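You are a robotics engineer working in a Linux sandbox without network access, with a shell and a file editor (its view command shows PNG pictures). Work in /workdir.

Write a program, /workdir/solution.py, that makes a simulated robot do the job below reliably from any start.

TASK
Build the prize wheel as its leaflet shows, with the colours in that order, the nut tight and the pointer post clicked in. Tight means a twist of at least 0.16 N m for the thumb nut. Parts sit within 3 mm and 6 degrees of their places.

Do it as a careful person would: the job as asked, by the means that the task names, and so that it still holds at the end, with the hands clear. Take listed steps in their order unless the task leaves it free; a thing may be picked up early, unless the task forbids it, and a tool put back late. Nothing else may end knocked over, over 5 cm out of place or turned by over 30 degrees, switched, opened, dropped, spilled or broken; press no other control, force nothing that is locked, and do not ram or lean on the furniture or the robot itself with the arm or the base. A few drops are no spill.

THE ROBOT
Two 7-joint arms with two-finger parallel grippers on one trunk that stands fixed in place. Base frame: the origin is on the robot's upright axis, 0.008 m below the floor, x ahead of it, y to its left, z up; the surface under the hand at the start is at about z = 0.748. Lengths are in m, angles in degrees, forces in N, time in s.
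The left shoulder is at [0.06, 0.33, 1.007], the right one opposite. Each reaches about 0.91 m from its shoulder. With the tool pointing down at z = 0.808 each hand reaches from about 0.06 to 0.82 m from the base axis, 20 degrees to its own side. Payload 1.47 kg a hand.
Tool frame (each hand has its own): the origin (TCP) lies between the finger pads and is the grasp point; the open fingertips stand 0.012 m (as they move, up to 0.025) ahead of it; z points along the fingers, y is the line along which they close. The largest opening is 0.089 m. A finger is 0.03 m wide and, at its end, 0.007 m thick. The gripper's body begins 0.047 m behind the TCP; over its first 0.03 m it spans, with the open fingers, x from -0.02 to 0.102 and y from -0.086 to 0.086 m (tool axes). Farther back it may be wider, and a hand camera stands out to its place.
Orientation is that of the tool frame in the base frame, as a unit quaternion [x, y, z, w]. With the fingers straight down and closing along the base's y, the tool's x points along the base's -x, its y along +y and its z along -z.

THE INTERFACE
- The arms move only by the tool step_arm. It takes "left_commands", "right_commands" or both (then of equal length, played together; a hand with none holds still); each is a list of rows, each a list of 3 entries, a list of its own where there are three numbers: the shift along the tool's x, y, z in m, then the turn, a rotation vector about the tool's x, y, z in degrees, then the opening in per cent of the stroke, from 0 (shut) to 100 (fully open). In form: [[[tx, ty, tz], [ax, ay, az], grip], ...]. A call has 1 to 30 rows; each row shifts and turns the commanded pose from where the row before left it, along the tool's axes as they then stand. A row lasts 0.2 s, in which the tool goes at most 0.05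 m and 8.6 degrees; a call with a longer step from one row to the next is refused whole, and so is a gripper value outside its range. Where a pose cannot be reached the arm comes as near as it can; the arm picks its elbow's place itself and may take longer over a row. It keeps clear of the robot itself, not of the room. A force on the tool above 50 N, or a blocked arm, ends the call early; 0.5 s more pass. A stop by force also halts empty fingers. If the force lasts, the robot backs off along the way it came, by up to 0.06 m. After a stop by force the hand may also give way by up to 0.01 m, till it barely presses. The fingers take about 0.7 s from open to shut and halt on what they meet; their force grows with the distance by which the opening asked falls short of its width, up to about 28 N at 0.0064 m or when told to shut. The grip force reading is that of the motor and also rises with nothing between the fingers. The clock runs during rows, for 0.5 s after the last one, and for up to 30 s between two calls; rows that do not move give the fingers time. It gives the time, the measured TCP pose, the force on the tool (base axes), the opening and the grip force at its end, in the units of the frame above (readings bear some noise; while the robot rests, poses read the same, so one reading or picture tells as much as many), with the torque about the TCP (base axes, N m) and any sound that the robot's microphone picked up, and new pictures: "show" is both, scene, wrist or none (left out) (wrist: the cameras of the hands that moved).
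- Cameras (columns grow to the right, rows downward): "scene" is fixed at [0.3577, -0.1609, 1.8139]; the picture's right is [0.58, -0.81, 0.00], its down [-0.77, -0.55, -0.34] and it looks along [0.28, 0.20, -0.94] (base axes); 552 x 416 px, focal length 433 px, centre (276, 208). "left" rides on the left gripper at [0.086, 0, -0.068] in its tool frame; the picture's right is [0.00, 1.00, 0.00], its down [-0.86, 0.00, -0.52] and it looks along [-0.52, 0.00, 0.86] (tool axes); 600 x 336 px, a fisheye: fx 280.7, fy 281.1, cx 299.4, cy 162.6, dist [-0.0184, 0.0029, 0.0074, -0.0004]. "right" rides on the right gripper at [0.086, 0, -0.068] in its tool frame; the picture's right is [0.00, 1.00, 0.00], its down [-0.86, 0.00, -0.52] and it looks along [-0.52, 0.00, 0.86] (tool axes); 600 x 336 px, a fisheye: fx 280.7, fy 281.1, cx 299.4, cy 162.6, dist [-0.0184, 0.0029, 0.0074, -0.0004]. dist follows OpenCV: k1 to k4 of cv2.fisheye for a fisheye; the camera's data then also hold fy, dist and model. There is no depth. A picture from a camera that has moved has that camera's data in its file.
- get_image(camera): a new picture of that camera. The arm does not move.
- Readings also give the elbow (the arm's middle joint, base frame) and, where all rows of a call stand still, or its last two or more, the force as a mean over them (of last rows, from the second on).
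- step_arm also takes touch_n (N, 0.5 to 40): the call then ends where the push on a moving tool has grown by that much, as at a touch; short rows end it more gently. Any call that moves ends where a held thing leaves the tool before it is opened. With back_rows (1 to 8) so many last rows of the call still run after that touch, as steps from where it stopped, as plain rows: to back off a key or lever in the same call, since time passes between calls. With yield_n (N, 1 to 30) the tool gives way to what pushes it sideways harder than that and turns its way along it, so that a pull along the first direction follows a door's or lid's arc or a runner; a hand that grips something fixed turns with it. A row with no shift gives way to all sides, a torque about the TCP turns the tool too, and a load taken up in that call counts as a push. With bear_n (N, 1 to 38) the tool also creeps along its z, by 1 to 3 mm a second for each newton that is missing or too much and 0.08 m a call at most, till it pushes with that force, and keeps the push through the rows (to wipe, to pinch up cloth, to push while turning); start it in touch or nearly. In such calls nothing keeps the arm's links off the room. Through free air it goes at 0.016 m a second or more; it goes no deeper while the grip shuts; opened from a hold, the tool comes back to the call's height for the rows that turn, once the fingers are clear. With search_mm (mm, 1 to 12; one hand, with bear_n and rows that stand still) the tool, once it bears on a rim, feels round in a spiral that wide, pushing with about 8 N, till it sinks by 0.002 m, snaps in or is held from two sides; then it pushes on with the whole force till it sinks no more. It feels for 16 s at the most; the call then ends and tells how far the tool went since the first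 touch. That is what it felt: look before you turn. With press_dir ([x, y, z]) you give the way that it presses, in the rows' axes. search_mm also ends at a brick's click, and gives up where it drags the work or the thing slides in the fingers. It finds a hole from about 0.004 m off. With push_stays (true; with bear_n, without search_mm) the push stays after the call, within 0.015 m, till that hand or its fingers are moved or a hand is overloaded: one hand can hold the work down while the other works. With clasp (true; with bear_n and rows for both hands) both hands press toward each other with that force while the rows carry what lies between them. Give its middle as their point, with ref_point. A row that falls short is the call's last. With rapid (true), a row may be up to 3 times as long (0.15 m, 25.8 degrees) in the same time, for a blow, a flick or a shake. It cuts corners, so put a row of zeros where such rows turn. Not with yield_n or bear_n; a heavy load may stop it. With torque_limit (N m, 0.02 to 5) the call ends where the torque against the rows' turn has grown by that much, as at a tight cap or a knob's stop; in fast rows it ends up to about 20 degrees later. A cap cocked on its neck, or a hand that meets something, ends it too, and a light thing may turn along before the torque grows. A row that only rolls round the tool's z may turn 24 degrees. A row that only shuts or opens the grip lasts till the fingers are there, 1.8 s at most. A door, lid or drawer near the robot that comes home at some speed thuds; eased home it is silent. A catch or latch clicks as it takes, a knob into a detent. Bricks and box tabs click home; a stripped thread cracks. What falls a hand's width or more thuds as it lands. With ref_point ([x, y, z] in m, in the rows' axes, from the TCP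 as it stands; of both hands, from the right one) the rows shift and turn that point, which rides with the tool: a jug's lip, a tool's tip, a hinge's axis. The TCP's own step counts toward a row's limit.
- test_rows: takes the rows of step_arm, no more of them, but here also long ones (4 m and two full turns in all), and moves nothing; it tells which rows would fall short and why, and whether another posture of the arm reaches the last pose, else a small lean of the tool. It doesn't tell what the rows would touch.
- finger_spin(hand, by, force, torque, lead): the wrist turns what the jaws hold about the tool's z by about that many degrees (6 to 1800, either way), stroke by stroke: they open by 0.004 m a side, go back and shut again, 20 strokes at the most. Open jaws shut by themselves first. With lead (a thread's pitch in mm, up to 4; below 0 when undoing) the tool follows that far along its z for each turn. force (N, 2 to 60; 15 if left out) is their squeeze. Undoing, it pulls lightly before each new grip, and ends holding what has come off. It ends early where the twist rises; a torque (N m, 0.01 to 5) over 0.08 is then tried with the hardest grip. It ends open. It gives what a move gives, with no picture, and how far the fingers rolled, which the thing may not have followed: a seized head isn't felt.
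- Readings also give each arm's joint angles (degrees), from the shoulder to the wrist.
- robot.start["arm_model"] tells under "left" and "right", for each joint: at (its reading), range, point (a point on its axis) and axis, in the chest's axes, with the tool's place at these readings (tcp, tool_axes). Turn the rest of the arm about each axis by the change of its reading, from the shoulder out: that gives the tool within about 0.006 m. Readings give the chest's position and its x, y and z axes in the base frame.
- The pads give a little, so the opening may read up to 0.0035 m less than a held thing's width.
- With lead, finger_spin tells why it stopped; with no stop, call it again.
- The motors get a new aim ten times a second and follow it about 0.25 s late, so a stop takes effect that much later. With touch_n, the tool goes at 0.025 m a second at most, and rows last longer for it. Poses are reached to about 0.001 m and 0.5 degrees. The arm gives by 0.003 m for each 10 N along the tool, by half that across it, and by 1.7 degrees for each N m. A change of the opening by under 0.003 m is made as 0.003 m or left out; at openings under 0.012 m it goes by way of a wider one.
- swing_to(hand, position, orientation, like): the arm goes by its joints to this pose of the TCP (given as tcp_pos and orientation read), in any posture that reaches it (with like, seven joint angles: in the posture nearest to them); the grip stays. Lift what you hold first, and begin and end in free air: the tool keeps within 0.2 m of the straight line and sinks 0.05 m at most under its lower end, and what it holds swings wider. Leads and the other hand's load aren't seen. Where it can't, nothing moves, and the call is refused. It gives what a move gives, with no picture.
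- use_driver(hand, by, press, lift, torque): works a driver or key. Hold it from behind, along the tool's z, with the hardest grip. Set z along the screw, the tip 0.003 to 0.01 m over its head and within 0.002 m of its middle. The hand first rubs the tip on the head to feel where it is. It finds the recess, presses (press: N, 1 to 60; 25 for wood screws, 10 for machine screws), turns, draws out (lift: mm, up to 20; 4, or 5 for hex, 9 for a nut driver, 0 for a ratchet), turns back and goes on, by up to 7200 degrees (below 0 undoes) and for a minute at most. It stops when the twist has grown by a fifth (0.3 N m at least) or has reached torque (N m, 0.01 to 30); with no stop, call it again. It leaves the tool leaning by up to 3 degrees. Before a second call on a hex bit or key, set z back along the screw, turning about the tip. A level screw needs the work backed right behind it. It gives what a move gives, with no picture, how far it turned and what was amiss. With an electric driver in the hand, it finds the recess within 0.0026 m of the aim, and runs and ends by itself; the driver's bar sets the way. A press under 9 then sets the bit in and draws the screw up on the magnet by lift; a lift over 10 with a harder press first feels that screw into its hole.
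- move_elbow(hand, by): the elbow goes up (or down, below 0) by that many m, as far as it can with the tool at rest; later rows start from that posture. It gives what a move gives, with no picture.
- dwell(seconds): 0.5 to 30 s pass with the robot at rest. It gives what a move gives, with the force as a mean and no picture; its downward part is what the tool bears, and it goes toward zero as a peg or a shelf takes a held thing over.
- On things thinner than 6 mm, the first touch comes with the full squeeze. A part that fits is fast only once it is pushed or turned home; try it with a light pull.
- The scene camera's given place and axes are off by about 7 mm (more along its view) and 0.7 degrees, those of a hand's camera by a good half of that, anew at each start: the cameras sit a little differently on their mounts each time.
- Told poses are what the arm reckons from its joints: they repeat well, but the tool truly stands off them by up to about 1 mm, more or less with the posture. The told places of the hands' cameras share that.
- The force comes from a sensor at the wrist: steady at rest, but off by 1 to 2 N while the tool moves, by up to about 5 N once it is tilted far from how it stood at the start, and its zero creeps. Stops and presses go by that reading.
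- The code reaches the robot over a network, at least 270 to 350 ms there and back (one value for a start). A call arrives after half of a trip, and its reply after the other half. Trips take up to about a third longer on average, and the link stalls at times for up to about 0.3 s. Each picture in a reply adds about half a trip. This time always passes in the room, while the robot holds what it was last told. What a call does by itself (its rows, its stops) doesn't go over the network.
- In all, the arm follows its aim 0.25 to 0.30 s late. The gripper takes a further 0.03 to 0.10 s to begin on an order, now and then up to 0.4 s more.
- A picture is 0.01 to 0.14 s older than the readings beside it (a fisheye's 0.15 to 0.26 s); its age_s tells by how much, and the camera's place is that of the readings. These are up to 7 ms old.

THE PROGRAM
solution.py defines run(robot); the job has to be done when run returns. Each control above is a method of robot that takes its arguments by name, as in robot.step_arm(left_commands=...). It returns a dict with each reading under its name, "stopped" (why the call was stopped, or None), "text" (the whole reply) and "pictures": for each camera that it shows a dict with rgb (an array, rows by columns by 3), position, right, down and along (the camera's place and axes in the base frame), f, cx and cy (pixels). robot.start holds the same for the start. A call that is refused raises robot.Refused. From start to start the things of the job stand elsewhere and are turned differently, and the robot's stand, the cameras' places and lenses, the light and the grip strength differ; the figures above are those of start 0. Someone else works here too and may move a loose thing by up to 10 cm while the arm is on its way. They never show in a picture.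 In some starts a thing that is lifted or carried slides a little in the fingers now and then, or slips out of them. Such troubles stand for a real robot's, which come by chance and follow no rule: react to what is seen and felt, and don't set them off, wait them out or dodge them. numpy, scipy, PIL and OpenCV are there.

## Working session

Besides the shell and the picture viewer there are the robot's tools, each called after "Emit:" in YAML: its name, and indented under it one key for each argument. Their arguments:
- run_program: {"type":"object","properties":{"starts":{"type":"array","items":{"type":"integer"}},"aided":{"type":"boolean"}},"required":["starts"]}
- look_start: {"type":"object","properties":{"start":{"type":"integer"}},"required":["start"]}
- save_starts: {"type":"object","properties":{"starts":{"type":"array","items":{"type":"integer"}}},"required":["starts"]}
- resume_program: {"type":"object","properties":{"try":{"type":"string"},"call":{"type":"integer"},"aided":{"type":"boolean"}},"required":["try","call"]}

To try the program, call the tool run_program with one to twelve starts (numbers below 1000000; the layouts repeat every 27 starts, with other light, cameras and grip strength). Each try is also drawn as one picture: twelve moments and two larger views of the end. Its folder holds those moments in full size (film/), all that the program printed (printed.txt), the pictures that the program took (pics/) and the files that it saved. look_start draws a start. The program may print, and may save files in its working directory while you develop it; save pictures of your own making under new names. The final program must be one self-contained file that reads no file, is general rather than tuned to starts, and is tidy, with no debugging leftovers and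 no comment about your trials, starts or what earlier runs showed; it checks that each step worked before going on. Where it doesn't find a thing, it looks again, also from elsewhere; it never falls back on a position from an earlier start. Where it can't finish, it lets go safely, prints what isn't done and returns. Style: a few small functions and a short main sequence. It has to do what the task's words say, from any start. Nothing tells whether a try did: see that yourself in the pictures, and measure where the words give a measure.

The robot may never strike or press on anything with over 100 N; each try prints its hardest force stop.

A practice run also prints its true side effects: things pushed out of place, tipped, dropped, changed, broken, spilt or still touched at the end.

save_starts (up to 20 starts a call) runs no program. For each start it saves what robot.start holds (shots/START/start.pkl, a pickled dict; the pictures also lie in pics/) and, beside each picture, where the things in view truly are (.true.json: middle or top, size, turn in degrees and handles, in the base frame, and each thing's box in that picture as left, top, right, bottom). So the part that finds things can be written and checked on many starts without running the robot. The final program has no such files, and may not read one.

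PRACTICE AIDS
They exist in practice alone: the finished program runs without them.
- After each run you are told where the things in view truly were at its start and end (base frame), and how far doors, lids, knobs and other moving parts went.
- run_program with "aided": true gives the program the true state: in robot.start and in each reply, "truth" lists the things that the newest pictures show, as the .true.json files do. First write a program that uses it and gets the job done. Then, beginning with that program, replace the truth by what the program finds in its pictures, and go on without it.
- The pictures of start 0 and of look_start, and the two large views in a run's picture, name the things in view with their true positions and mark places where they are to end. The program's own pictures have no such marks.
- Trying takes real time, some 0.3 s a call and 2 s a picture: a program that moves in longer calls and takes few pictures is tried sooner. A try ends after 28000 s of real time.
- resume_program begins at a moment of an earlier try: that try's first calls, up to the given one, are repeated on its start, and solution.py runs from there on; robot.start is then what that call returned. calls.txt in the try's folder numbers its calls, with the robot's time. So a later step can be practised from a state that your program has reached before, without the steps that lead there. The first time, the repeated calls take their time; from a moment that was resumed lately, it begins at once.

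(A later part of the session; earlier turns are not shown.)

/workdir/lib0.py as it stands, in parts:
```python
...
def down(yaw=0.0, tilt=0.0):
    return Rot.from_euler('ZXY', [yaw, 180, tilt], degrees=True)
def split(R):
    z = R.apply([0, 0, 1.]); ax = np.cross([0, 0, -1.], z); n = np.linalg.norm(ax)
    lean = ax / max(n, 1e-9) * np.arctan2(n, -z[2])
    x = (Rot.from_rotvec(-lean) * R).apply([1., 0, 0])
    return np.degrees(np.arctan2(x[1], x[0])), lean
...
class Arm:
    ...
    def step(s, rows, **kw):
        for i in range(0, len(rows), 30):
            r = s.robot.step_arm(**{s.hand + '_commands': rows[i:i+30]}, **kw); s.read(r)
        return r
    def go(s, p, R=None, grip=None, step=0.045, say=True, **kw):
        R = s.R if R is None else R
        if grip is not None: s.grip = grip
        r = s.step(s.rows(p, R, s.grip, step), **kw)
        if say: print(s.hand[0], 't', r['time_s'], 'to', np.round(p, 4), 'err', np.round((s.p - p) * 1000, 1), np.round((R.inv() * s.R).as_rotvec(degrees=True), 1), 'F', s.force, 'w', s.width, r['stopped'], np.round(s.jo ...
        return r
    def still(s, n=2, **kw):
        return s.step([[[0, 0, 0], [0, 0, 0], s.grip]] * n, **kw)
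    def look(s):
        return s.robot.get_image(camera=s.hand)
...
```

View /workdir/v/a.png

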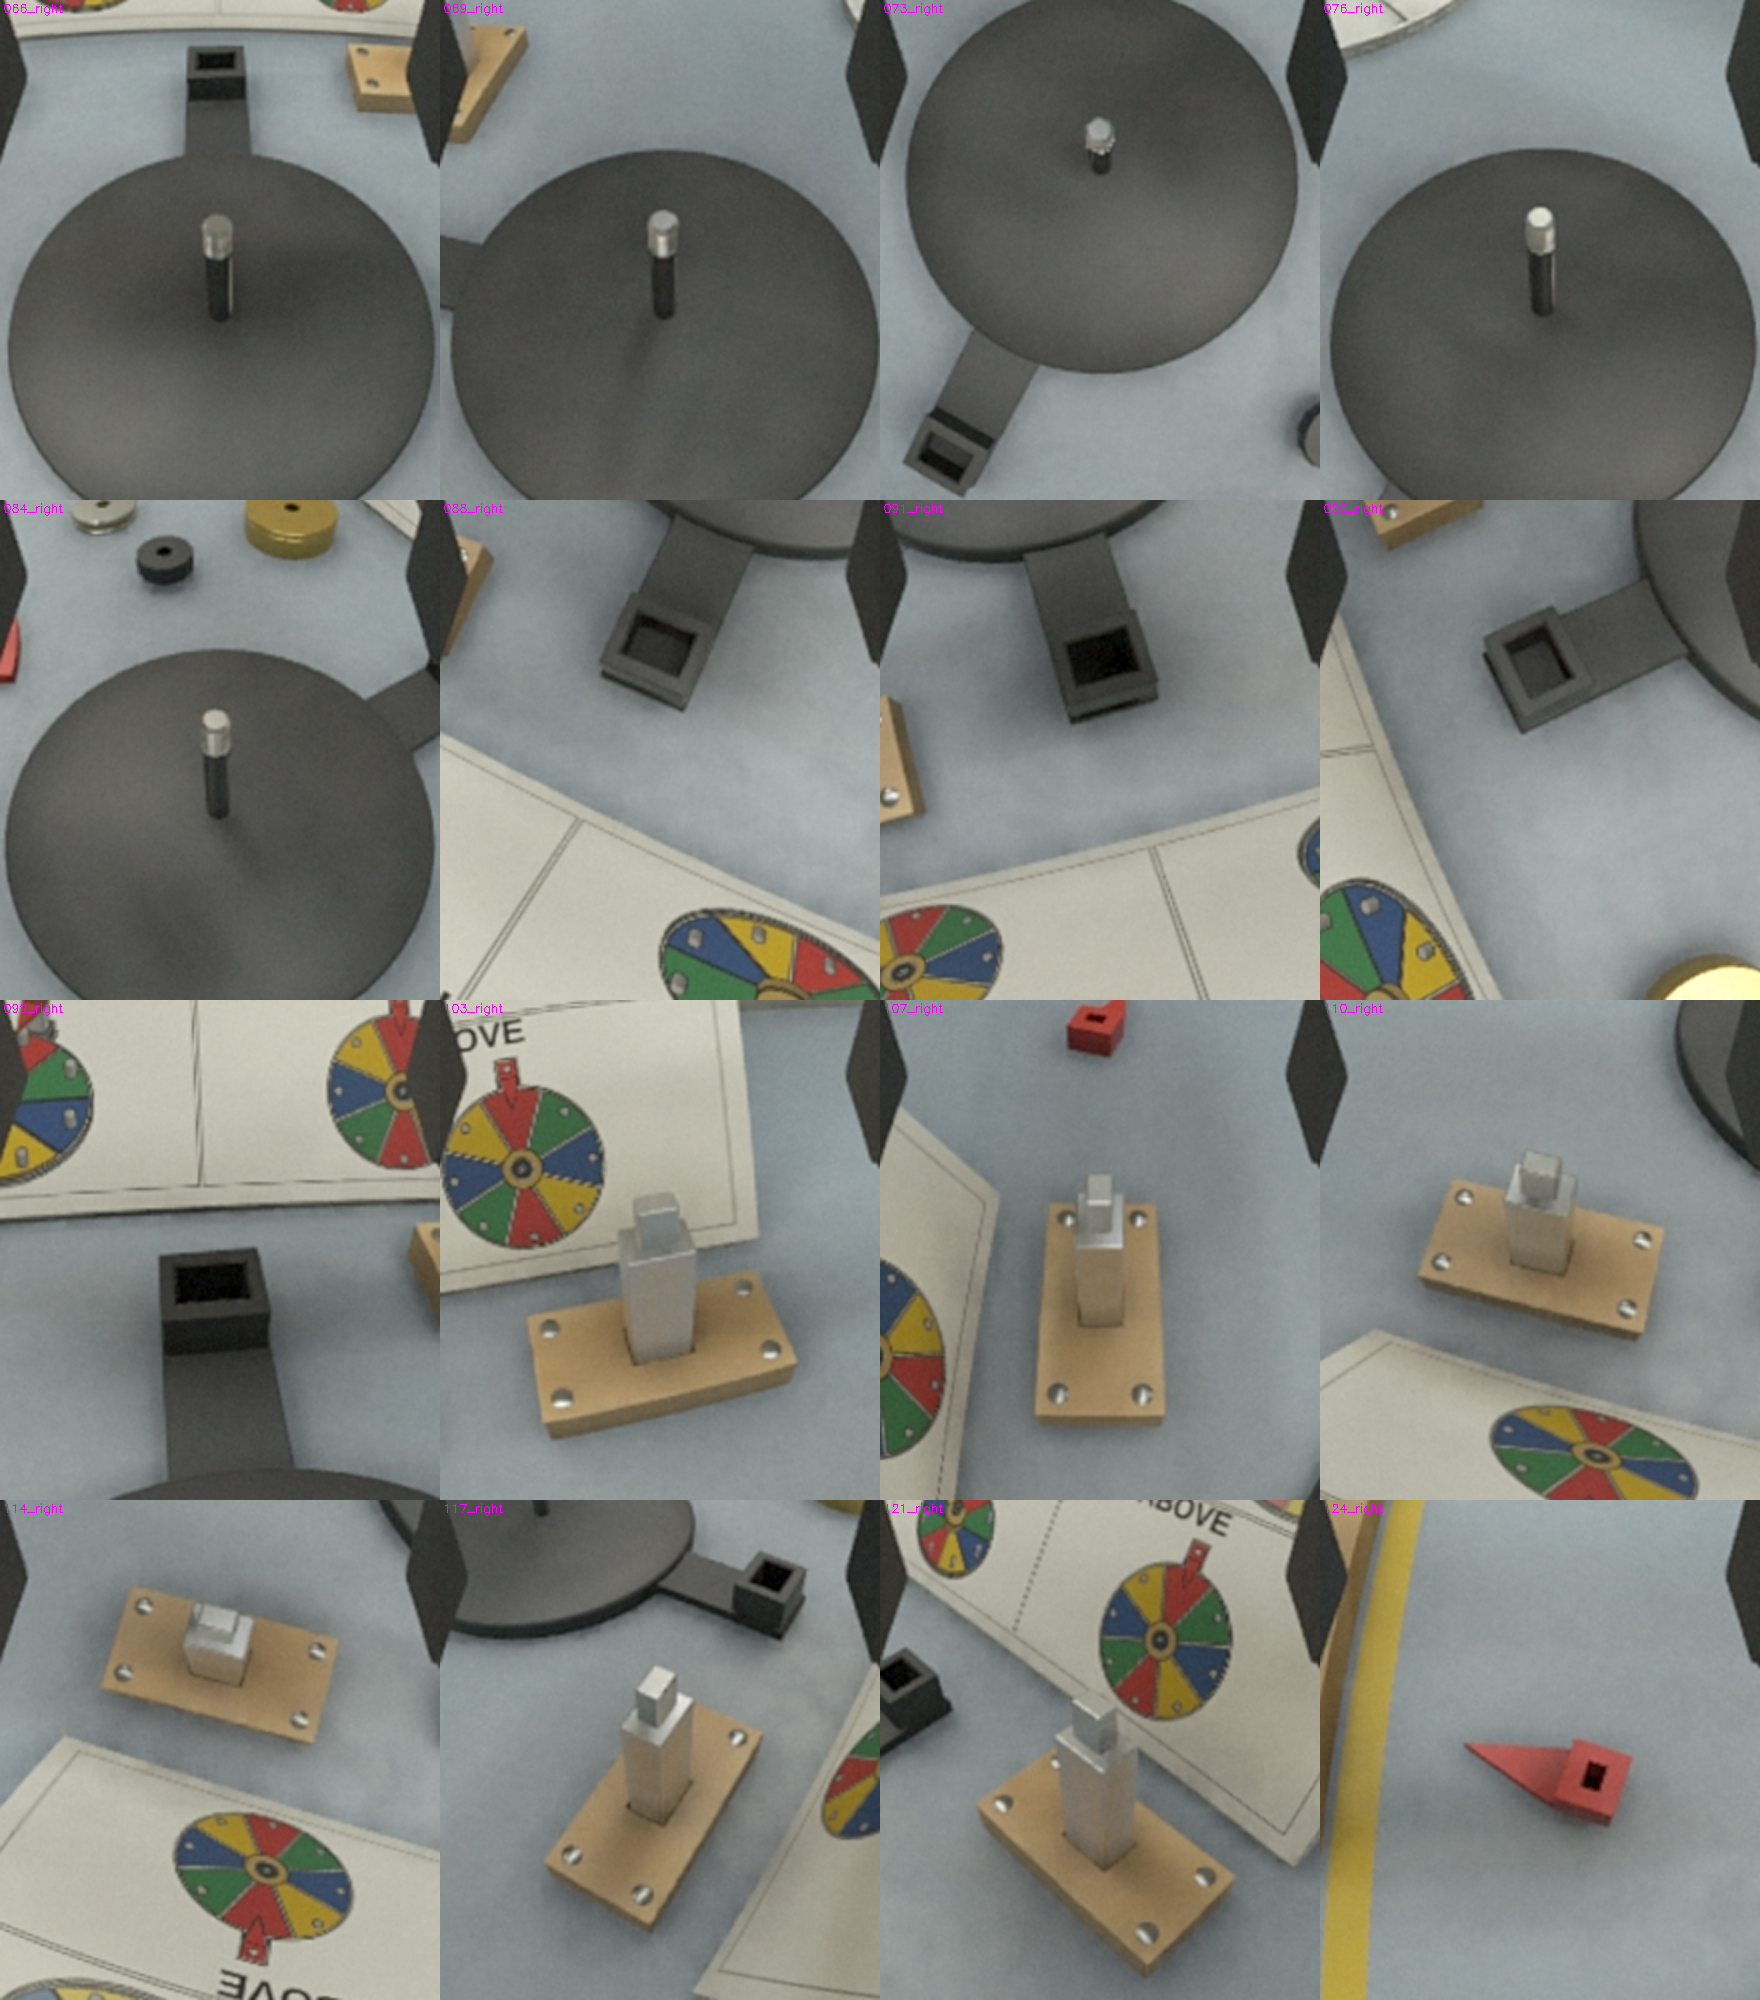

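```bash
cd /workdir && cat > geo.py <<'E'
import numpy as np, cv2, json, pickle, glob
from scipy.spatial.transform import Rotation as Rot
from scipy.optimize import least_squares
np.set_printoptions(suppress=True, precision=4, linewidth=200)
def load(f):
    d = json.load(open(f[:-4] + '.json')); d = {k: (np.array(v) if isinstance(v, list) else v) for k, v in d.items()}
    d['rgb'] = cv2.imread(f)[..., ::-1].copy(); d['file'] = f
    return d
def campose(v, m):
    A = np.stack([v['right'], v['down'], v['along']], 1)
    return v['position'] + A @ m[:3] / 1000, A @ Rot.from_rotvec(m[3:6], degrees=True).as_matrix()
def project(v, m, P):
    c, A = campose(v, m); q = (P - c) @ A
    r = np.hypot(q[:, 0], q[:, 1]) + 1e-12; t = np.arctan2(r, q[:, 2]); k = v['dist']
    td = t * (1 + k[0] * t**2 + k[1] * t**4 + k[2] * t**6 + k[3] * t**8) * (1 + (m[6] / 100 if len(m) > 6 else 0))
    return np.stack([v['cx'] + v['f'] * td * q[:, 0] / r, v['cy'] + v['fy'] * td * q[:, 1] / r], 1)
def ray(v, m, uv):
    c, A = campose(v, m)
    K = np.array([[v['f'], 0, v['cx']], [0, v['fy'], v['cy']], [0, 0, 1]])
    q = cv2.fisheye.undistortPoints(np.array(uv, float).reshape(-1, 1, 2), K, v['dist'])[:, 0]
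    d = np.c_[q, np.ones(len(q))] @ A.T
    return c, d / np.linalg.norm(d, axis=1, keepdims=True)
# rows: x y z tx ty tz kind (1 front only, -1 back only, 0 always); mm
def seg(a, b, z, kind, n=10):
    a, b = np.array(a, float), np.array(b, float); s = np.linspace(.12, .88, n)[:, None]; t = (b - a) / np.linalg.norm(b - a)
    return np.c_[a + s * (b - a), np.full(n, z), np.tile([*t, 0, kind], (n, 1))]
def arc(r, z, kind, a0=0, a1=360, n=48, c=(0, 0)):
    a = np.radians(a0 + (a1 - a0) * (np.arange(n) + .5) / n)
    return np.c_[c[0] + r * np.cos(a), c[1] + r * np.sin(a), np.full(n, z), -np.sin(a), np.cos(a), np.zeros(n), np.full(n, kind)]
def poly(p, z, kind, n=10, closed=True):
    p = list(p); return np.vstack([seg(a, b, z, kind, n) for a, b in zip(p, p[1:] + (p[:1] if closed else []))])
def rect(x0, x1, w): return [(x0, -w / 2), (x1, -w / 2), (x1, w / 2), (x0, w / 2)]
def place(E, pose, z):
    R = Rot.from_euler('z', pose[2], degrees=True)
    return (R.apply(E[:, :3]) + [pose[0], pose[1], z]) / 1000, R.apply(E[:, 3:6])
def feat(v):
    if 'lab' not in v:
        v['lab'] = cv2.GaussianBlur(cv2.cvtColor(v['rgb'].astype(np.float32) / 255, cv2.COLOR_RGB2Lab), (0, 0), 0.7)
    return v['lab']
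def measure(v, m, P, T, kind, reach):
    c, A = campose(v, m); N = np.cross(T, [0, 0, 1]); d = c - P; d /= np.linalg.norm(d, axis=1, keepdims=True)
    face = (d * N).sum(1)
    u = project(v, m, P); t = project(v, m, P + T * 1e-4) - u; t /= np.linalg.norm(t, axis=1, keepdims=True); n = t[:, ::-1] * [1, -1]
    s = np.arange(-reach - 1, reach + 1.01, .5)
    g = (u[:, None] + s[None, :, None] * n[:, None]).astype(np.float32)
    pr = sum(cv2.remap(feat(v), g[..., 0] + np.float32(k * t[:, :1]), g[..., 1] + np.float32(k * t[:, 1:]), cv2.INTER_CUBIC) for k in (-1, 0, 1)) / 3
    e = np.linalg.norm(pr[:, 2:] - pr[:, :-2], axis=2); s = s[1:-1]
    pk = (e[:, 1:-1] >= e[:, 2:]) & (e[:, 1:-1] >= e[:, :-2])
    i = np.argmax(e[:, 1:-1] * pk * np.exp(-.5 * (s[1:-1] / reach)**2), 1) + 1; k = np.arange(len(u))
    a, b, cc = e[k, i - 1], e[k, i], e[k, i + 1]
    off = s[i] + .25 * (a - cc) / np.minimum(a - 2 * b + cc, -1e-6)
    ok = (face * kind >= 0) & pk.any(1) & (b > 1.0) & (u[:, 1] > 4) & (u[:, 1] < 320) & (abs(u[:, 0] - 300) < 230) & ((u[:, 1] < 195) | (abs(u[:, 0] - 300) < 80))
    ok &= (abs(kind) < 2) | (abs(face) > .25)
    return ok, u + off[:, None] * n, n
def draw(v, m, P, ok=None, sc=3, img=None, col=(255, 0, 255)):
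    if img is None:
        img = cv2.resize(v['rgb'][..., ::-1], None, fx=sc, fy=sc, interpolation=cv2.INTER_CUBIC); img = ((img / 255.)**.75 * 255).astype(np.uint8)
    u = (project(v, m, P) + .5) * sc - .5
    for q in (u if ok is None else u[ok]): cv2.circle(img, (int(round(q[0])), int(round(q[1]))), 1, col, -1)
    return img
def ortho(v, m, c, half, z, res, yaw=0):
    a = np.arange(-half, half, res) + res / 2; X, Y = np.meshgrid(a, -a)
    P = Rot.from_euler('z', yaw, degrees=True).apply(np.c_[X.ravel(), Y.ravel(), 0 * X.ravel()]) + [c[0], c[1], z]
    u = project(v, m, P / 1000).astype(np.float32).reshape(*X.shape, 2)
    return cv2.remap(v['rgb'][..., ::-1].copy(), u[..., 0], u[..., 1], cv2.INTER_CUBIC)
E
cat > fitgeo.py <<'E'
from geo import *
import os,sys
D='runs/004_start0/pics/'
G=dict(zt=748., fR=80., fh=12., fx=609.5, fy=-66.4, fa=-3., dR=105., dh=10., dx=433., dy=-308., hubR=16., holeR=4.5, da=20.5, dRi=102., ribw=2.5, ribh=10.,
  wx=547-58*np.cos(np.radians(-13)), wy=88-58*np.sin(np.radians(-13)), wa=-13., w0=20., wi=6.5, wo=37., wh=6.,
  bx=664., by=139., bR=20., bh=10., br=4.5, nx=666., ny=67., nR=15., nh=16., nr=4., cx=743., cy=61., cR=26., ch=18., cr=4.5,
  px=735.5, py=-340., pa=-112., pl=20., pw=24., pt=53., ph=16., pb=4., pil=7., piw=11.,
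  hx=739., hy=-183., ha=-3., hl=36., hw=80., hh=16., s0=117., s1=139., sw=28., sh=24., si0=121., si1=135., siw=19., ah=6., aw=28., a1=141.)
for h in 'lr':
    for i in range(7): G[h+'m%d'%i]=0.
if os.path.exists('G.pkl'): G.update(pickle.load(open('G.pkl','rb')))
def mnt(G,h): return np.array([G[h+'m%d'%i] for i in range(7)])
def models(G):
    g=type('g',(),G); M={}
    M['foot']=np.vstack([arc(g.fR,g.fh,-1,14,346,90),arc(g.fR,0,1,14,346,90)]),(g.fx,g.fy,g.fa)
    M['sock']=np.vstack([poly(rect(g.s0,g.s1,g.sw),g.sh,-1),poly(rect(g.s0,g.s1,g.sw),g.sh,2),poly(rect(g.si0,g.si1,g.siw),g.sh,0),poly(rect(80,g.a1,g.aw),0,1,closed=False),seg((80,-g.aw/2),(105,-g.aw/2),g.ah,-1),seg((105,g.aw/2),(80,g.aw/2),g.ah,-1)]),(g.fx,g.fy,g.fa)
    M['disc']=np.vstack([arc(g.dR,g.dh,-1,n=120),arc(g.holeR,27,0,n=16)]),(g.dx,g.dy,g.da)
    M['hub']=np.vstack([arc(g.hubR,27,0,n=32),arc(g.dRi,g.dh,0,n=96)]),(g.dx,g.dy,g.da)
    ao=np.degrees(np.arcsin(g.wo/100)); xo=100*np.cos(np.radians(ao)); pl=[(xo,g.wo),(g.w0,g.wi),(g.w0,-g.wi),(xo,-g.wo)]
    M['wedge']=np.vstack([f(z,k) for z,k in((g.wh,-1),(0,1)) for f in (lambda z,k:poly(pl,z,k,16,False),lambda z,k:arc(100,z,k,-ao+1,ao-1,20))]),(g.wx,g.wy,g.wa)
    for k,n in (('b','bearing'),('n','nut'),('c','cover')):
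        M[n]=np.vstack([arc(G[k+'R'],G[k+'h'],-1),arc(G[k+'R'],0,1),arc(G[k+'r'],G[k+'h'],0,n=16)]),(G[k+'x'],G[k+'y'],0)
    bl=[(g.pl/2,-g.pw/2+1),(g.pt,0),(g.pl/2,g.pw/2-1)]; r=rect(-g.pl/2,g.pl/2,g.pw)
    M['pointer']=np.vstack([poly(r,g.ph,-1),poly(r,g.ph,2),poly(r[2:]+r[:2],0,1,closed=False),poly(rect(-g.pil/2,g.pil/2,g.piw),g.ph,0,6)]),(g.px,g.py,g.pa)
    r=rect(-g.hl/2,g.hl/2,g.hw)
    M['holder']=np.vstack([poly(r,g.hh,-1,16),poly(r,0,1,16)]),(g.hx,g.hy,g.ha)
    return M
V={int(f.split('/')[-1][:3]):load(f) for f in sorted(glob.glob(D+'*.png')) if '000' not in f}
USE=dict(disc=[42,46,49,53,57,60],foot=[66,69,73,76,80,84,211,214,218,221,224,227],sock=[88,91,95,99,66,73,117],holder=[103,107,110,114,117,121],pointer=[124,128,131,135,138],
  wedge=[145,149,152,156,160,163,167,170,173,177],bearing=[180,183,187,190,193,197],nut=[180,183,187,190,193,197],cover=[200,203,206,180,197])
USE['hub']=USE['disc']
def hand(i): return 'l' if 'left' in V[i]['file'] else 'r'
def solve(names,keys,reaches):
    for reach in reaches:
        M=models(G); obs=[]
        for n in names:
            P,T=place(*M[n],G['zt'])
            for i in USE[n]: obs.append((n,i,*measure(V[i],mnt(G,hand(i)),P,T,M[n][0][:,6],reach)))
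        def res(x,split=False):
            H=dict(G);H.update(zip(keys,x));M=models(H);P={n:place(*M[n],H['zt'])[0] for n in names}
            r=[((project(V[i],mnt(H,hand(i)),P[n][ok])-u[ok])*nn[ok]).sum(1) for n,i,ok,u,nn in obs]
            return r if split else np.concatenate(r+[(x-x0)*.05])
        x0=np.array([G[k] for k in keys]); s=least_squares(res,x0,loss='cauchy',f_scale=reach/5,max_nfev=12); G.update(zip(keys,s.x))
    print(names,{k:round(float(G[k]),2) for k in keys}); print([(o[1],round(float(np.median(abs(r))),2)) for o,r in zip(obs,res(s.x,True)) if len(r)])
    pickle.dump(G,open('G.pkl','wb'))
def show(items,out='v/a.png',cols=4,sc=2,box=(170,40,430,290)):
    M=models(G); ims=[]
    for ns,i in items:
        im=None
        for n in ns.split():
            P,T=place(*M[n],G['zt']); ok=measure(V[i],mnt(G,hand(i)),P,T,M[n][0][:,6],2)[0]; im=draw(V[i],mnt(G,hand(i)),P,ok,sc,im)
        ims.append(im[box[1]*sc:box[3]*sc,box[0]*sc:box[2]*sc][::-1,::-1])
    while len(ims)%cols: ims.append(ims[0]*0)
    cv2.imwrite(out,np.vstack([np.hstack(ims[i:i+cols]) for i in range(0,len(ims),cols)]))
RM=['rm%d'%i for i in range(6)]; LM=['lm%d'%i for i in range(6)]
if __name__=='__main__':
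    solve(['foot'],RM[:3]+LM[:3],[14,8])
    solve(['foot','disc'],RM+LM[:3]+'fx fy fh dx dy dh holeR'.split(),[5,3,2])
    solve(['wedge'],'wx wy wa'.split(),[12,6])
    solve(['foot','wedge'],LM+'wx wy wa w0 wi wo wh'.split(),[5,3,2])
    solve(['bearing','nut','cover'],'bx by nx ny cx cy br nr cr'.split(),[5,3,2])
    solve(['holder'],'hx hy ha hl hw hh'.split(),[10,5,3,2])
    solve(['pointer'],'px py pa pl pw pil piw'.split(),[6,4,3,2])
    solve(['sock'],'fa s0 s1 sw sh si0 si1 siw ah aw a1'.split(),[6,4,3,2])
    show([('foot sock',73),('disc hub',49),('wedge',149),('wedge',156),('bearing nut',187),('cover',203),('holder',117),('pointer',128),('pointer',135),('sock',88),('sock',99),('sock',117)])
E
time python3 fitgeo.py
```

```text
['foot'] {'rm0': 1.71, 'rm1': 6.86, 'rm2': -7.11, 'lm0': -1.5, 'lm1': -0.44, 'lm2': -8.2}
[(66, 0.42), (69, 0.52), (73, 0.79), (76, 0.22), (80, 0.36), (84, 0.28), (211, 0.82), (214, 0.94), (218, 1.23), (221, 0.34), (224, 1.11), (227, 1.0)]
['foot', 'disc'] {'rm0': -2.42, 'rm1': 5.3, 'rm2': -4.81, 'rm3': 0.21, 'rm4': 1.06, 'rm5': -0.52, 'lm0': -1.61, 'lm1': -1.98, 'lm2': -4.85, 'fx': 610.67, 'fy': -66.36, 'fh': 8.43, 'dx': 433.17, 'dy': -307.83, 'dh': 5.8, 'holeR': 4.17}
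[(66, 1.74), (69, 1.74), (73, 0.09), (76, 0.6), (80, 0.27), (84, 1.06), (211, 0.18), (214, 0.31), (218, 0.18), (221, 0.31), (224, 0.11), (227, 0.2), (42, 0.22), (46, 0.17), (49, 0.18), (53, 0.61), (57, 0.26), (60, 0.26)]
['wedge'] {'wx': 489.49, 'wy': 100.41, 'wa': -11.63}
[(145, 0.18), (149, 0.39), (152, 0.47), (156, 0.82), (160, 0.39), (163, 0.33), (167, 0.58), (170, 0.56), (173, 0.7), (177, 0.64)]
['foot', 'wedge'] {'lm0': -2.42, 'lm1': -1.51, 'lm2': -4.88, 'lm3': 0.1, 'lm4': 0.16, 'lm5': 0.23, 'wx': 489.4, 'wy': 100.74, 'wa': -11.86, 'w0': 19.91, 'wi': 6.42, 'wo': 36.86, 'wh': 5.67}
[(66, 0.82), (69, 0.82), (73, 0.11), (76, 0.59), (80, 0.28), (84, 0.75), (211, 0.28), (214, 0.34), (218, 0.14), (221, 0.26), (224, 0.1), (227, 0.16), (145, 0.37), (149, 0.07), (152, 0.12), (156, 0.21), (160, 0.1), (163, 0.18), (167, 0.46), (170, 0.32), (173, 0.23), (177, 0.57)]
['bearing', 'nut', 'cover'] {'bx': 665.18, 'by': 139.82, 'nx': 667.68, 'ny': 67.78, 'cx': 744.92, 'cy': 61.16, 'br': 4.18, 'nr': 4.23, 'cr': 4.19}
[(180, 1.25), (183, 0.82), (187, 0.78), (190, 1.36), (193, 0.8), (197, 0.57), (180, 0.88), (183, 1.09), (187, 0.7), (190, 0.89), (193, 0.76), (197, 0.89), (200, 0.58), (203, 0.58), (206, 0.46), (180, 0.44), (197, 0.68)]
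['holder'] {'hx': 738.96, 'hy': -182.5, 'ha': -2.16, 'hl': 40.51, 'hw': 80.87, 'hh': 11.69}
[(103, 0.24), (107, 0.34), (110, 0.18), (114, 0.49), (117, 0.24), (121, 0.18)]
['pointer'] {'px': 735.5, 'py': -340.09, 'pa': -111.69, 'pl': 21.73, 'pw': 23.39, 'pil': 7.08, 'piw': 10.16}
[(124, 1.18), (128, 0.33), (131, 0.23), (135, 0.29), (138, 0.23)]
['sock'] {'fa': -2.69, 's0': 118.2, 's1': 138.59, 'sw': 28.34, 'sh': 22.33, 'si0': 118.39, 'si1': 132.99, 'siw': 19.72, 'ah': 4.87, 'aw': 30.0, 'a1': 139.49}
[(88, 0.31), (91, 0.33), (95, 0.26), (99, 0.39), (66, 1.03), (73, 1.25), (117, 0.56)]
real	0m5.966s
user	0m7.804s
sys	0m0.232s
```

View /workdir/v/a.png

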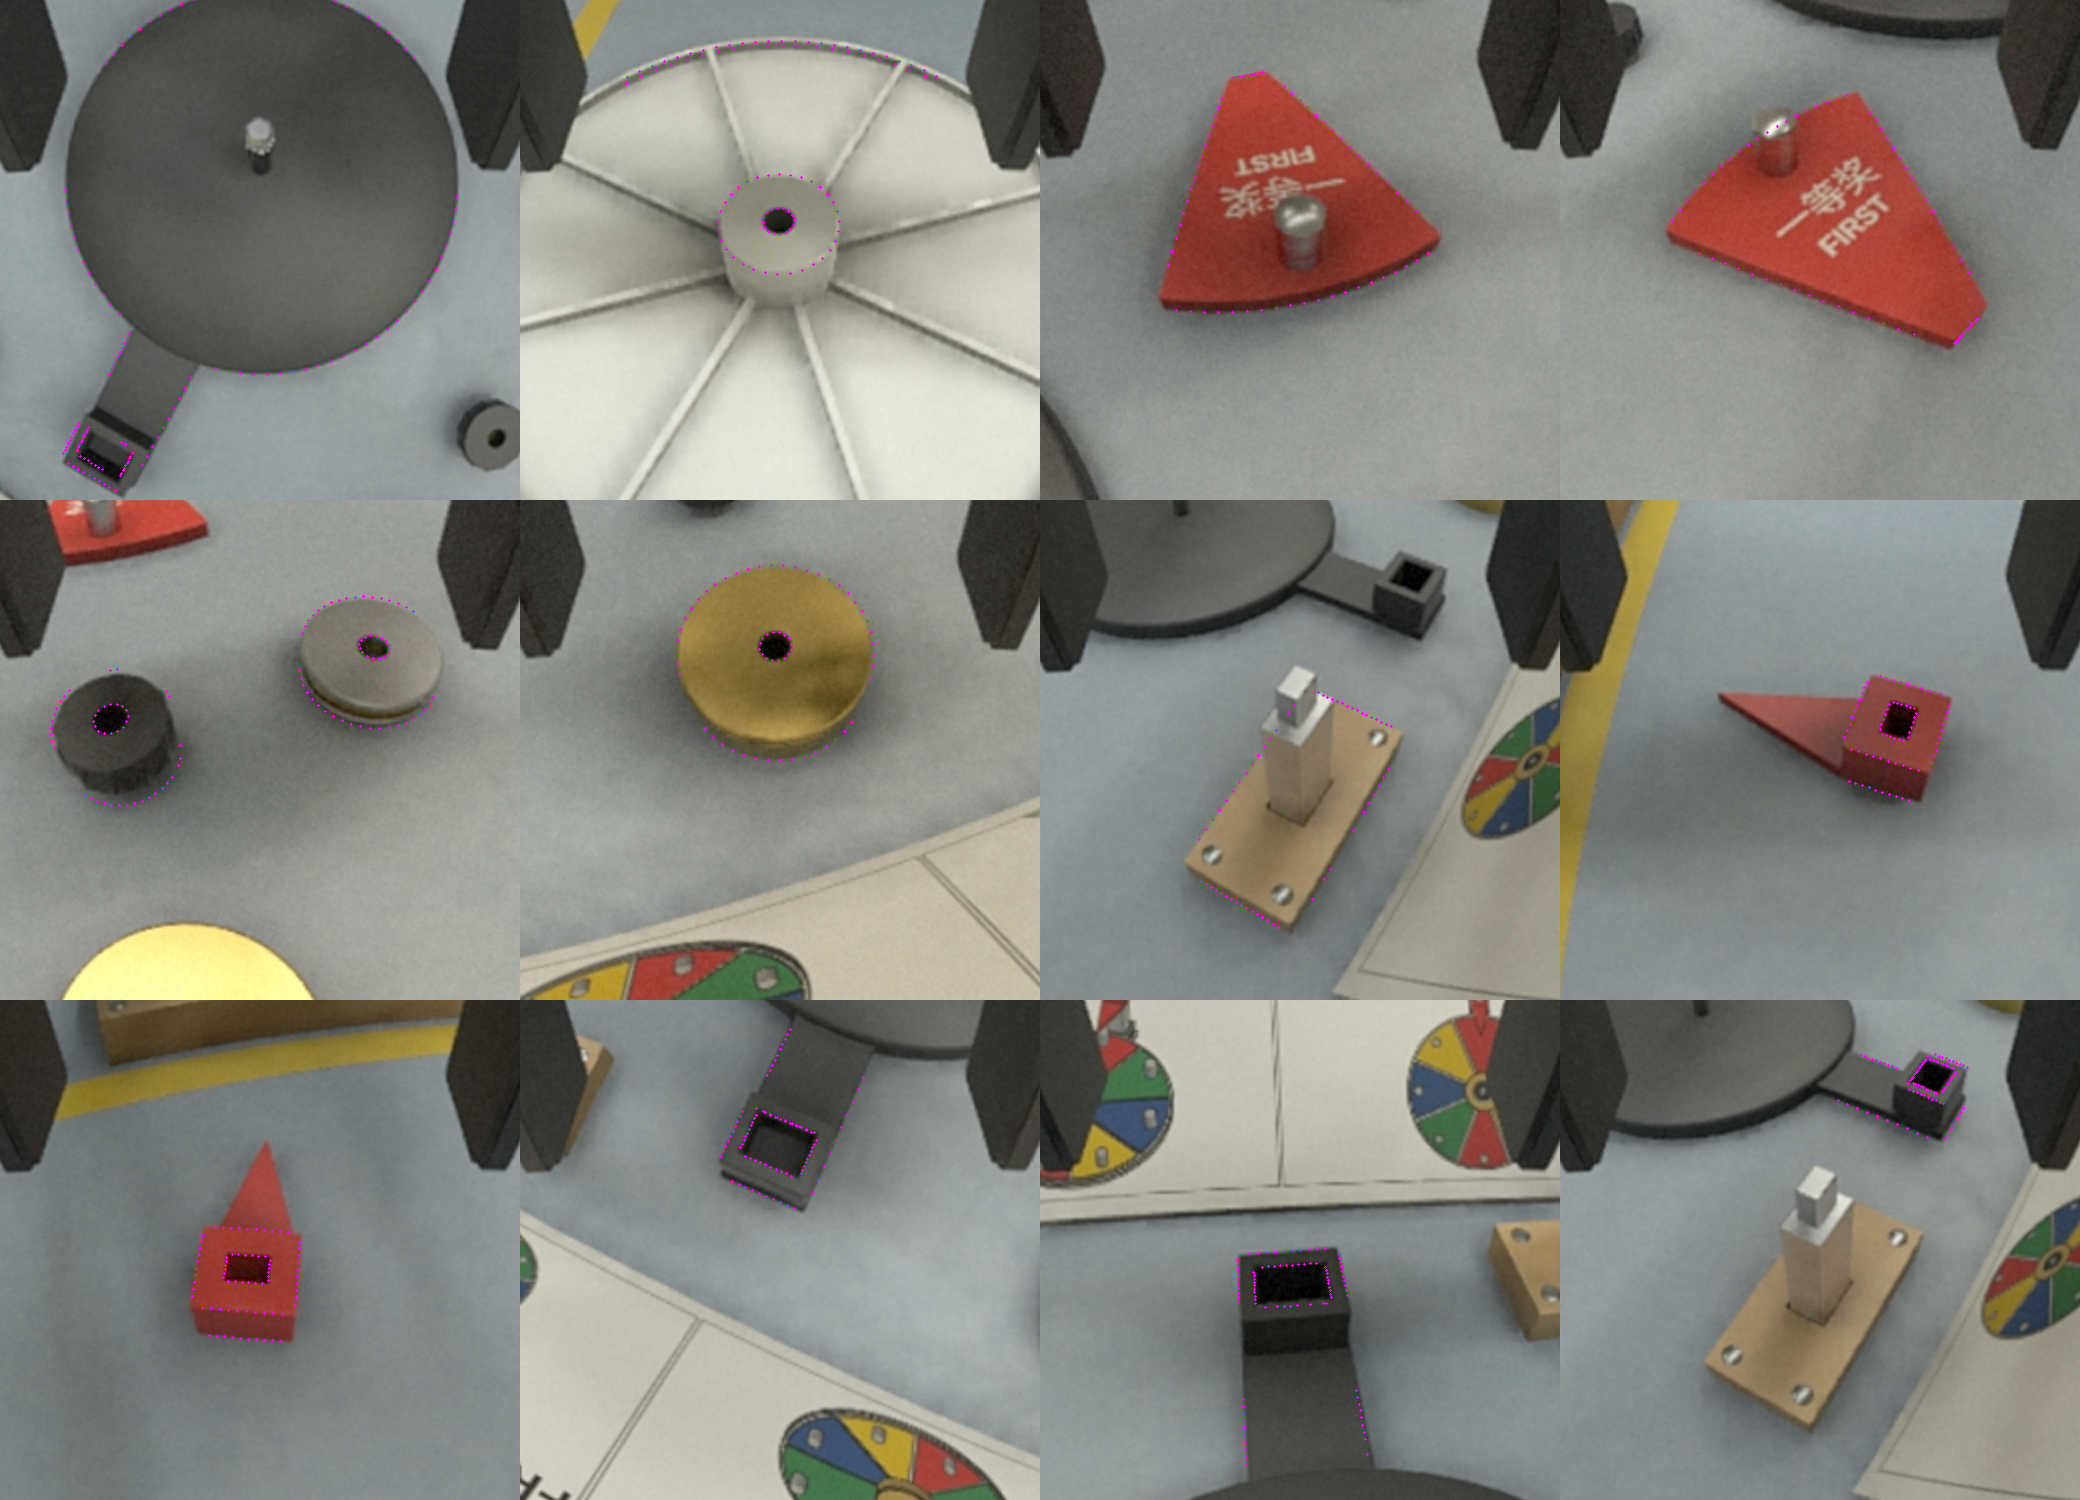

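```bash
cd /workdir && cat > fit2.py <<'E'
from fitgeo import *
G.update(fh=10,dh=10,s0=114,s1=137)
ALL=RM+LM+'rm6 lm6 fx fy fR fh dx dy holeR wx wy wa w0 wi wo wh bx by nx ny cx cy br nr cr bR nR cR bh nh ch hx hy ha hl hw hh px py pa pl pw pil piw'.split()
N='foot wedge bearing nut cover holder pointer'.split()
solve(N,ALL,[5,4,3,3,2,2])
solve(['disc'],'dx dy dR dh holeR'.split(),[4,3,2])
solve(['hub'],'hubR dRi'.split(),[3,2])
solve(['sock'],'fa s0 s1 sw sh si0 si1 siw ah aw a1'.split(),[3,2,2])
E
python3 fit2.py
```

```text
['foot', 'wedge', 'bearing', 'nut', 'cover', 'holder', 'pointer'] {'rm0': -1.64, 'rm1': 3.63, 'rm2': -4.92, 'rm3': -0.45, 'rm4': 0.84, 'rm5': -0.1, 'lm0': -2.57, 'lm1': -1.23, 'lm2': -5.11, 'lm3': 0.08, 'lm4': 0.18, 'lm5': 0.49, 'rm6': 0.61, 'lm6': 0.01, 'fx': 610.58, 'fy': -66.32, 'fR': 79.71, 'fh': 9.59, 'dx': 433.17, 'dy': -307.83, 'holeR': 4.17, 'wx': 489.25, 'wy': 101.17, 'wa': -12.13, 'w0': 20.27, 'wi': 6.32, 'wo': 36.62, 'wh': 6.5, 'bx': 665.16, 'by': 139.87, 'nx': 667.47, 'ny': 67.79, 'cx': 744.71, 'cy': 61.32, 'br': 4.14, 'nr': 4.24, 'cr': 4.14, 'bR': 19.57, 'nR': 14.15, 'cR': 25.5, 'bh': 9.95, 'nh': 16.15, 'ch': 18.54, 'hx': 738.98, 'hy': -182.39, 'ha': -2.62, 'hl': 39.39, 'hw': 79.43, 'hh': 13.77, 'px': 735.75, 'py': -340.19, 'pa': -112.22, 'pl': 21.65, 'pw': 23.35, 'pil': 7.01, 'piw': 10.03}
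[(66, 1.21), (69, 1.13), (73, 0.43), (76, 0.52), (80, 0.51), (84, 0.73), (211, 0.28), (214, 0.24), (218, 0.25), (221, 0.21), (224, 0.22), (227, 0.21), (145, 0.59), (149, 0.14), (152, 0.16), (156, 0.17), (160, 0.19), (163, 0.2), (167, 0.22), (170, 0.25), (173, 0.13), (177, 0.57), (180, 0.47), (183, 0.29), (187, 0.31), (190, 0.62), (193, 0.34), (197, 0.33), (180, 0.45), (183, 0.27), (187, 0.3), (190, 0.56), (193, 0.4), (197, 0.39), (200, 0.4), (203, 0.2), (206, 0.32), (180, 0.39), (197, 0.48), (103, 0.25), (107, 0.19), (110, 0.1), (114, 0.13), (117, 0.2), (121, 0.15), (124, 0.35), (128, 0.21), (131, 0.27), (135, 0.26), (138, 0.22)]
['disc'] {'dx': 433.18, 'dy': -307.82, 'dR': 105.99, 'dh': 5.9, 'holeR': 4.17}
[(42, 0.28), (46, 0.28), (49, 0.38), (53, 0.18), (57, 0.31), (60, 0.28)]
['hub'] {'hubR': 15.63, 'dRi': 103.39}
[(42, 0.94), (46, 0.92), (49, 0.93), (53, 0.28), (57, 0.98), (60, 1.13)]
['sock'] {'fa': -2.67, 's0': 114.23, 's1': 137.86, 'sw': 28.05, 'sh': 22.88, 'si0': 118.54, 'si1': 132.87, 'siw': 19.43, 'ah': 6.94, 'aw': 29.96, 'a1': 139.13}
[(88, 0.24), (91, 0.21), (95, 0.34), (99, 0.28), (66, 0.36), (73, 0.13), (117, 0.44)]
```

```bash
cd /workdir && cat lib0.py > solution.py; cat >> solution.py <<'E'

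def run(robot):
    L, R = Arm(robot, 'left'), Arm(robot, 'right')
    log = []
    p = np.array([0.433, -0.308, 0.825]); Rt = down(0)
    R.go(p + [0, 0, .1], Rt, say=False); R.go(p, Rt, say=False); R.still(3)
    steps = [[0,0,0]] + [[.3,0,0]]*7 + [[-.3,0,0]]*7 + [[0,.4,0]]*5 + [[0,0,-2]]*6 + [[.3,0,-2]]*3+[[0,-.3,-2]]*3
    for d in steps:
        R.step([[Rt.inv().apply(np.array(d)/1000).tolist(), [0, 0, 0], 100]]); p0=R.p.copy()
        R.still(1); v=R.look()['pictures']['right']
        log.append((d, p0, R.p.copy(), R.joints, v))
    pickle.dump(log, open('log.pkl', 'wb'))
E
```

```text
(no output)
```

Emit:
run_program:
  starts: [0]

```text
start 0: the program ran to its end; ended at 89 s after 99 calls; force stops 0; side effects: none; picture: runs/005_start0/film.png
truly, at the start (base frame, m): spindle foot middle [0.64, -0.068, 0.783], turned -93.0 degrees; thrust bearing middle [0.664, 0.139, 0.753], turned -163.0 degrees; ribbed disc middle [0.433, -0.308, 0.762], turned -92.0 degrees; red prize wedge middle [0.547, 0.088, 0.761], turned -103.0 degrees; yellow prize wedge middle [0.376, 0.072, 0.761], turned -106.0 degrees; blue prize wedge middle [0.449, 0.213, 0.761], turned 175.0 degrees; green prize wedge middle [0.766, 0.387, 0.761], turned 53.0 degrees; red prize wedge middle [0.877, 0.259, 0.761], turned 175.0 degrees; yellow prize wedge middle [0.566, 0.288, 0.761], turned 85.0 degrees; blue prize wedge middle [0.691, 0.262, 0.761], turned -111.0 degrees; green prize wedge middle [0.388, 0.347, 0.761], turned 73.0 degrees; hub cover middle [0.743, 0.061, 0.757], turned -18.0 degrees; red pointer middle [0.728, -0.359, 0.756], turned -22.0 degrees; thumb nut middle [0.666, 0.067, 0.756], turned 179.0 degrees; pointer post middle [0.739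, -0.183, 0.787], turned -93.0 degrees
truly, at the end (base frame, m): spindle foot middle [0.64, -0.068, 0.783], turned -93.0 degrees; thrust bearing middle [0.664, 0.139, 0.753], turned -163.0 degrees; ribbed disc middle [0.487, -0.312, 0.762], turned -92.0 degrees; red prize wedge middle [0.547, 0.088, 0.761], turned -103.0 degrees; yellow prize wedge middle [0.376, 0.072, 0.761], turned -106.0 degrees; blue prize wedge middle [0.449, 0.213, 0.761], turned 175.0 degrees; green prize wedge middle [0.766, 0.387, 0.761], turned 53.0 degrees; red prize wedge middle [0.877, 0.259, 0.761], turned 175.0 degrees; yellow prize wedge middle [0.566, 0.288, 0.761], turned 85.0 degrees; blue prize wedge middle [0.691, 0.262, 0.761], turned -111.0 degrees; green prize wedge middle [0.388, 0.347, 0.761], turned 73.0 degrees; hub cover middle [0.743, 0.061, 0.757], turned -18.0 degrees; red pointer middle [0.728, -0.359, 0.756], turned -22.0 degrees; thumb nut middle [0.666, 0.067, 0.756], turned 179.0 degrees; pointer post middle [0.739, -0.183, 0.787], turned -93.0 degrees; lane divider middle [0.594, -0.477, 0.78], turned -93.0 degrees
```

```bash
cd /workdir && cat > t.py <<'E'
from geo import *
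G=pickle.load(open('G.pkl','rb')); m=np.array([G['rm%d'%i] for i in range(7)])
log=pickle.load(open(sorted(glob.glob('runs/*/log.pkl'))[-1],'rb')); c=np.zeros(3)
for d,p0,p,j,v in log:
    c+=d; E=arc(4.17,27,0,n=24); x=np.array([433.2,-307.8])
    for r in (4,2):
        P,T=place(E,(*x,0),748); ok,u,n=measure(v,m,P,T,E[:,6],r)
        x=least_squares(lambda x:((project(v,m,place(E,(*x,0),748)[0])-u)*n).sum(1)[ok],x).x
    print(c.round(1),((p0-log[0][2])*1000-c).round(1),((p-log[0][2])*1000-c).round(1),((v['position']-log[0][4]['position'])*1000-c).round(1),x.round(2),j)
E
python3 t.py
```

```text
[0. 0. 0.] [ 0.   0.  -0.1] [0. 0. 0.] [0. 0. 0.] [ 431.68 -308.69] [18.0, -4.0, -14.8, 147.6, -1.6, 36.3, 4.4]
[0.3 0.  0. ] [-0.3  0.   0. ] [-0.3  0.   0. ] [-0.3  0.   0. ] [ 431.1  -307.12] [18.0, -4.0, -14.8, 147.6, -1.6, 36.3, 4.4]
[0.6 0.  0. ] [ 0.9 -0.2 -0.3] [ 1.1 -0.1 -0.2] [ 0.8 -0.7  0.2] [ 433.09 -301.92] [18.0, -3.7, -14.9, 147.3, -1.5, 36.3, 4.3]
[0.9 0.  0. ] [ 0.8 -0.1 -0.3] [ 0.8 -0.1 -0.3] [ 0.5 -0.7  0.2] [ 432.23 -307.67] [18.0, -3.7, -14.9, 147.3, -1.5, 36.3, 4.3]
[1.2 0.  0. ] [ 0.5 -0.1 -0.3] [ 0.5 -0.1 -0.3] [ 0.2 -0.7  0.2] [ 432.3 -310.2] [18.0, -3.7, -14.9, 147.3, -1.5, 36.3, 4.3]
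[1.5 0.  0. ] [ 0.2 -0.2 -0.3] [ 0.2 -0.2 -0.3] [-0.1 -0.7  0.2] [ 432.9  -309.44] [18.0, -3.7, -14.9, 147.3, -1.5, 36.3, 4.3]
[1.8 0.  0. ] [ 0.6  0.3 -0.3] [ 0.5  0.5 -0.3] [0.3 0.  0.1] [ 433.1  -307.48] [18.1, -3.5, -14.8, 147.2, -1.5, 36.3, 4.3]
[2.1 0.  0. ] [ 0.3  0.5 -0.3] [ 0.3  0.5 -0.3] [-0.   0.   0.1] [ 431.07 -307.51] [18.1, -3.5, -14.8, 147.1, -1.5, 36.3, 4.3]
[1.8 0.  0. ] [ 0.6  0.5 -0.3] [ 0.5  0.6 -0.3] [0.3 0.  0.1] [ 432.05 -308.81] [18.1, -3.5, -14.8, 147.2, -1.5, 36.3, 4.3]
[1.5 0.  0. ] [ 0.   0.  -0.3] [ 0.  -0.2 -0.3] [ 0.  -0.7  0. ] [ 431.6  -307.77] [18.0, -3.7, -14.8, 147.3, -1.5, 36.3, 4.3]
[1.2 0.  0. ] [ 0.3 -0.2 -0.3] [ 0.3 -0.2 -0.3] [ 0.3 -0.7  0. ] [ 431.81 -307.23] [18.0, -3.7, -14.8, 147.3, -1.5, 36.3, 4.3]
[0.9 0.  0. ] [ 0.6 -0.2 -0.3] [ 0.6 -0.2 -0.3] [ 0.6 -0.7  0.1] [ 432.15 -308.16] [18.0, -3.7, -14.8, 147.3, -1.5, 36.3, 4.3]
[0.6 0.  0. ] [ 0.9 -0.2 -0.3] [ 0.9 -0.2 -0.3] [ 0.9 -0.7  0.1] [ 432.65 -306.85] [18.0, -3.7, -14.8, 147.3, -1.5, 36.3, 4.3]
[0.3 0.  0. ] [ 0.4  0.1 -0.3] [ 0.9  0.  -0.3] [ 0.7 -0.6  0. ] [ 431.44 -308.62] [18.0, -3.8, -14.8, 147.4, -1.6, 36.3, 4.3]
[-0.  0.  0.] [ 1.2  0.  -0.3] [ 1.2  0.  -0.3] [ 1.  -0.6  0.1] [ 434.15 -305.12] [18.0, -3.8, -14.8, 147.4, -1.6, 36.3, 4.3]
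[-0.   0.4  0. ] [ 0.6  0.5 -0.2] [ 0.6  0.4 -0.2] [ 0.4 -0.2 -0.1] [ 430.88 -306.54] [18.0, -3.9, -14.7, 147.5, -1.6, 36.3, 4.5]
[-0.   0.8  0. ] [ 0.6  0.  -0.2] [ 0.6  0.  -0.2] [ 0.4 -0.6 -0.1] [ 431.2  -307.23] [18.0, -3.9, -14.7, 147.5, -1.6, 36.3, 4.5]
[-0.   1.2  0. ] [ 0.6 -0.4 -0.2] [ 0.5 -0.4 -0.2] [ 0.4 -1.  -0.1] [ 431.02 -307.86] [18.0, -3.9, -14.7, 147.5, -1.6, 36.3, 4.5]
[-0.   1.6  0. ] [-0.1  0.1 -0.2] [-0.1  0.  -0.2] [-0.2 -0.4  0. ] [ 432.06 -306.98] [18.1, -4.0, -14.7, 147.6, -1.6, 36.3, 4.6]
[-0.  2.  0.] [ 0.6  0.4 -0.4] [ 0.6  0.3 -0.3] [ 0.6 -0.1  0.1] [ 432.55 -307.28] [18.1, -3.8, -14.6, 147.5, -1.6, 36.3, 4.7]
[-0.  2. -2.] [ 0.7  0.3 -0.3] [ 0.7  0.3 -0.2] [ 0.6 -0.1  0.1] [ 432.15 -308.86] [18.1, -3.5, -14.6, 147.6, -1.4, 35.9, 4.6]
[-0.  2. -4.] [ 0.5  0.2 -0.4] [ 0.5  0.2 -0.4] [ 0.8 -0.3 -0.1] [ 432.73 -305.67] [18.2, -3.2, -14.6, 147.6, -1.3, 35.5, 4.5]
[-0.  2. -6.] [ 0.5  0.2 -0.2] [ 0.6  0.2 -0.2] [ 0.6 -0.5  0.2] [ 431.19 -307.25] [18.2, -2.9, -14.6, 147.7, -1.2, 35.1, 4.4]
[-0.  2. -8.] [ 0.7  0.1 -0.6] [ 0.8  0.1 -0.3] [0.4 0.  0.2] [ 432.04 -310.7 ] [18.2, -2.5, -14.6, 147.8, -1.1, 34.7, 4.3]
[ -0.   2. -10.] [ 0.5  0.2 -0.7] [ 0.5  0.2 -0.4] [ 0.6 -0.1  0.2] [ 432.72 -308.7 ] [18.2, -2.2, -14.6, 147.9, -0.9, 34.3, 4.2]
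[ -0.   2. -12.] [ 0.7  0.1 -0.4] [ 0.7  0.1 -0.3] [ 0.6 -0.2 -0. ] [ 433.46 -309.4 ] [18.2, -1.9, -14.6, 147.9, -0.8, 33.9, 4.1]
[  0.3   2.  -14. ] [ 0.2  0.3 -0.3] [ 0.3  0.4 -0.2] [ 0.2 -0.2 -0. ] [ 432.73 -305.97] [18.2, -1.5, -14.6, 148.0, -0.6, 33.5, 4.0]
[  0.6   2.  -16. ] [-0.   0.3 -0.3] [ 0.1  0.3 -0.3] [ 0.  -0.3 -0.1] [ 432.61 -311.6 ] [18.2, -1.2, -14.6, 148.1, -0.5, 33.1, 3.9]
[  0.9   2.  -18. ] [ 0.4 -0.8 -0.3] [ 0.3 -0.7 -0.2] [ 0.3 -0.9  0.2] [ 433.18 -306.97] [18.1, -0.8, -14.6, 148.0, -0.3, 32.7, 3.6]
[  0.9   1.7 -20. ] [ 0.3 -0.3 -0.2] [ 0.3 -0.3 -0. ] [ 0.2 -0.6  0.1] [ 433.1  -307.96] [18.1, -0.4, -14.6, 148.1, -0.1, 32.3, 3.5]
[  0.9   1.4 -22. ] [ 0.3  0.1 -0.3] [ 0.4  0.1 -0.1] [ 0.3 -0.4  0.1] [ 432.96 -307.33] [18.1, -0.1, -14.6, 148.2, 0.0, 31.9, 3.4]
[  0.9   1.1 -24. ] [ 0.4  0.4 -0.4] [ 0.5  0.4 -0.4] [ 0.3 -0.1 -0. ] [ 433.88 -306.99] [18.1, 0.3, -14.6, 148.2, 0.2, 31.5, 3.2]
```

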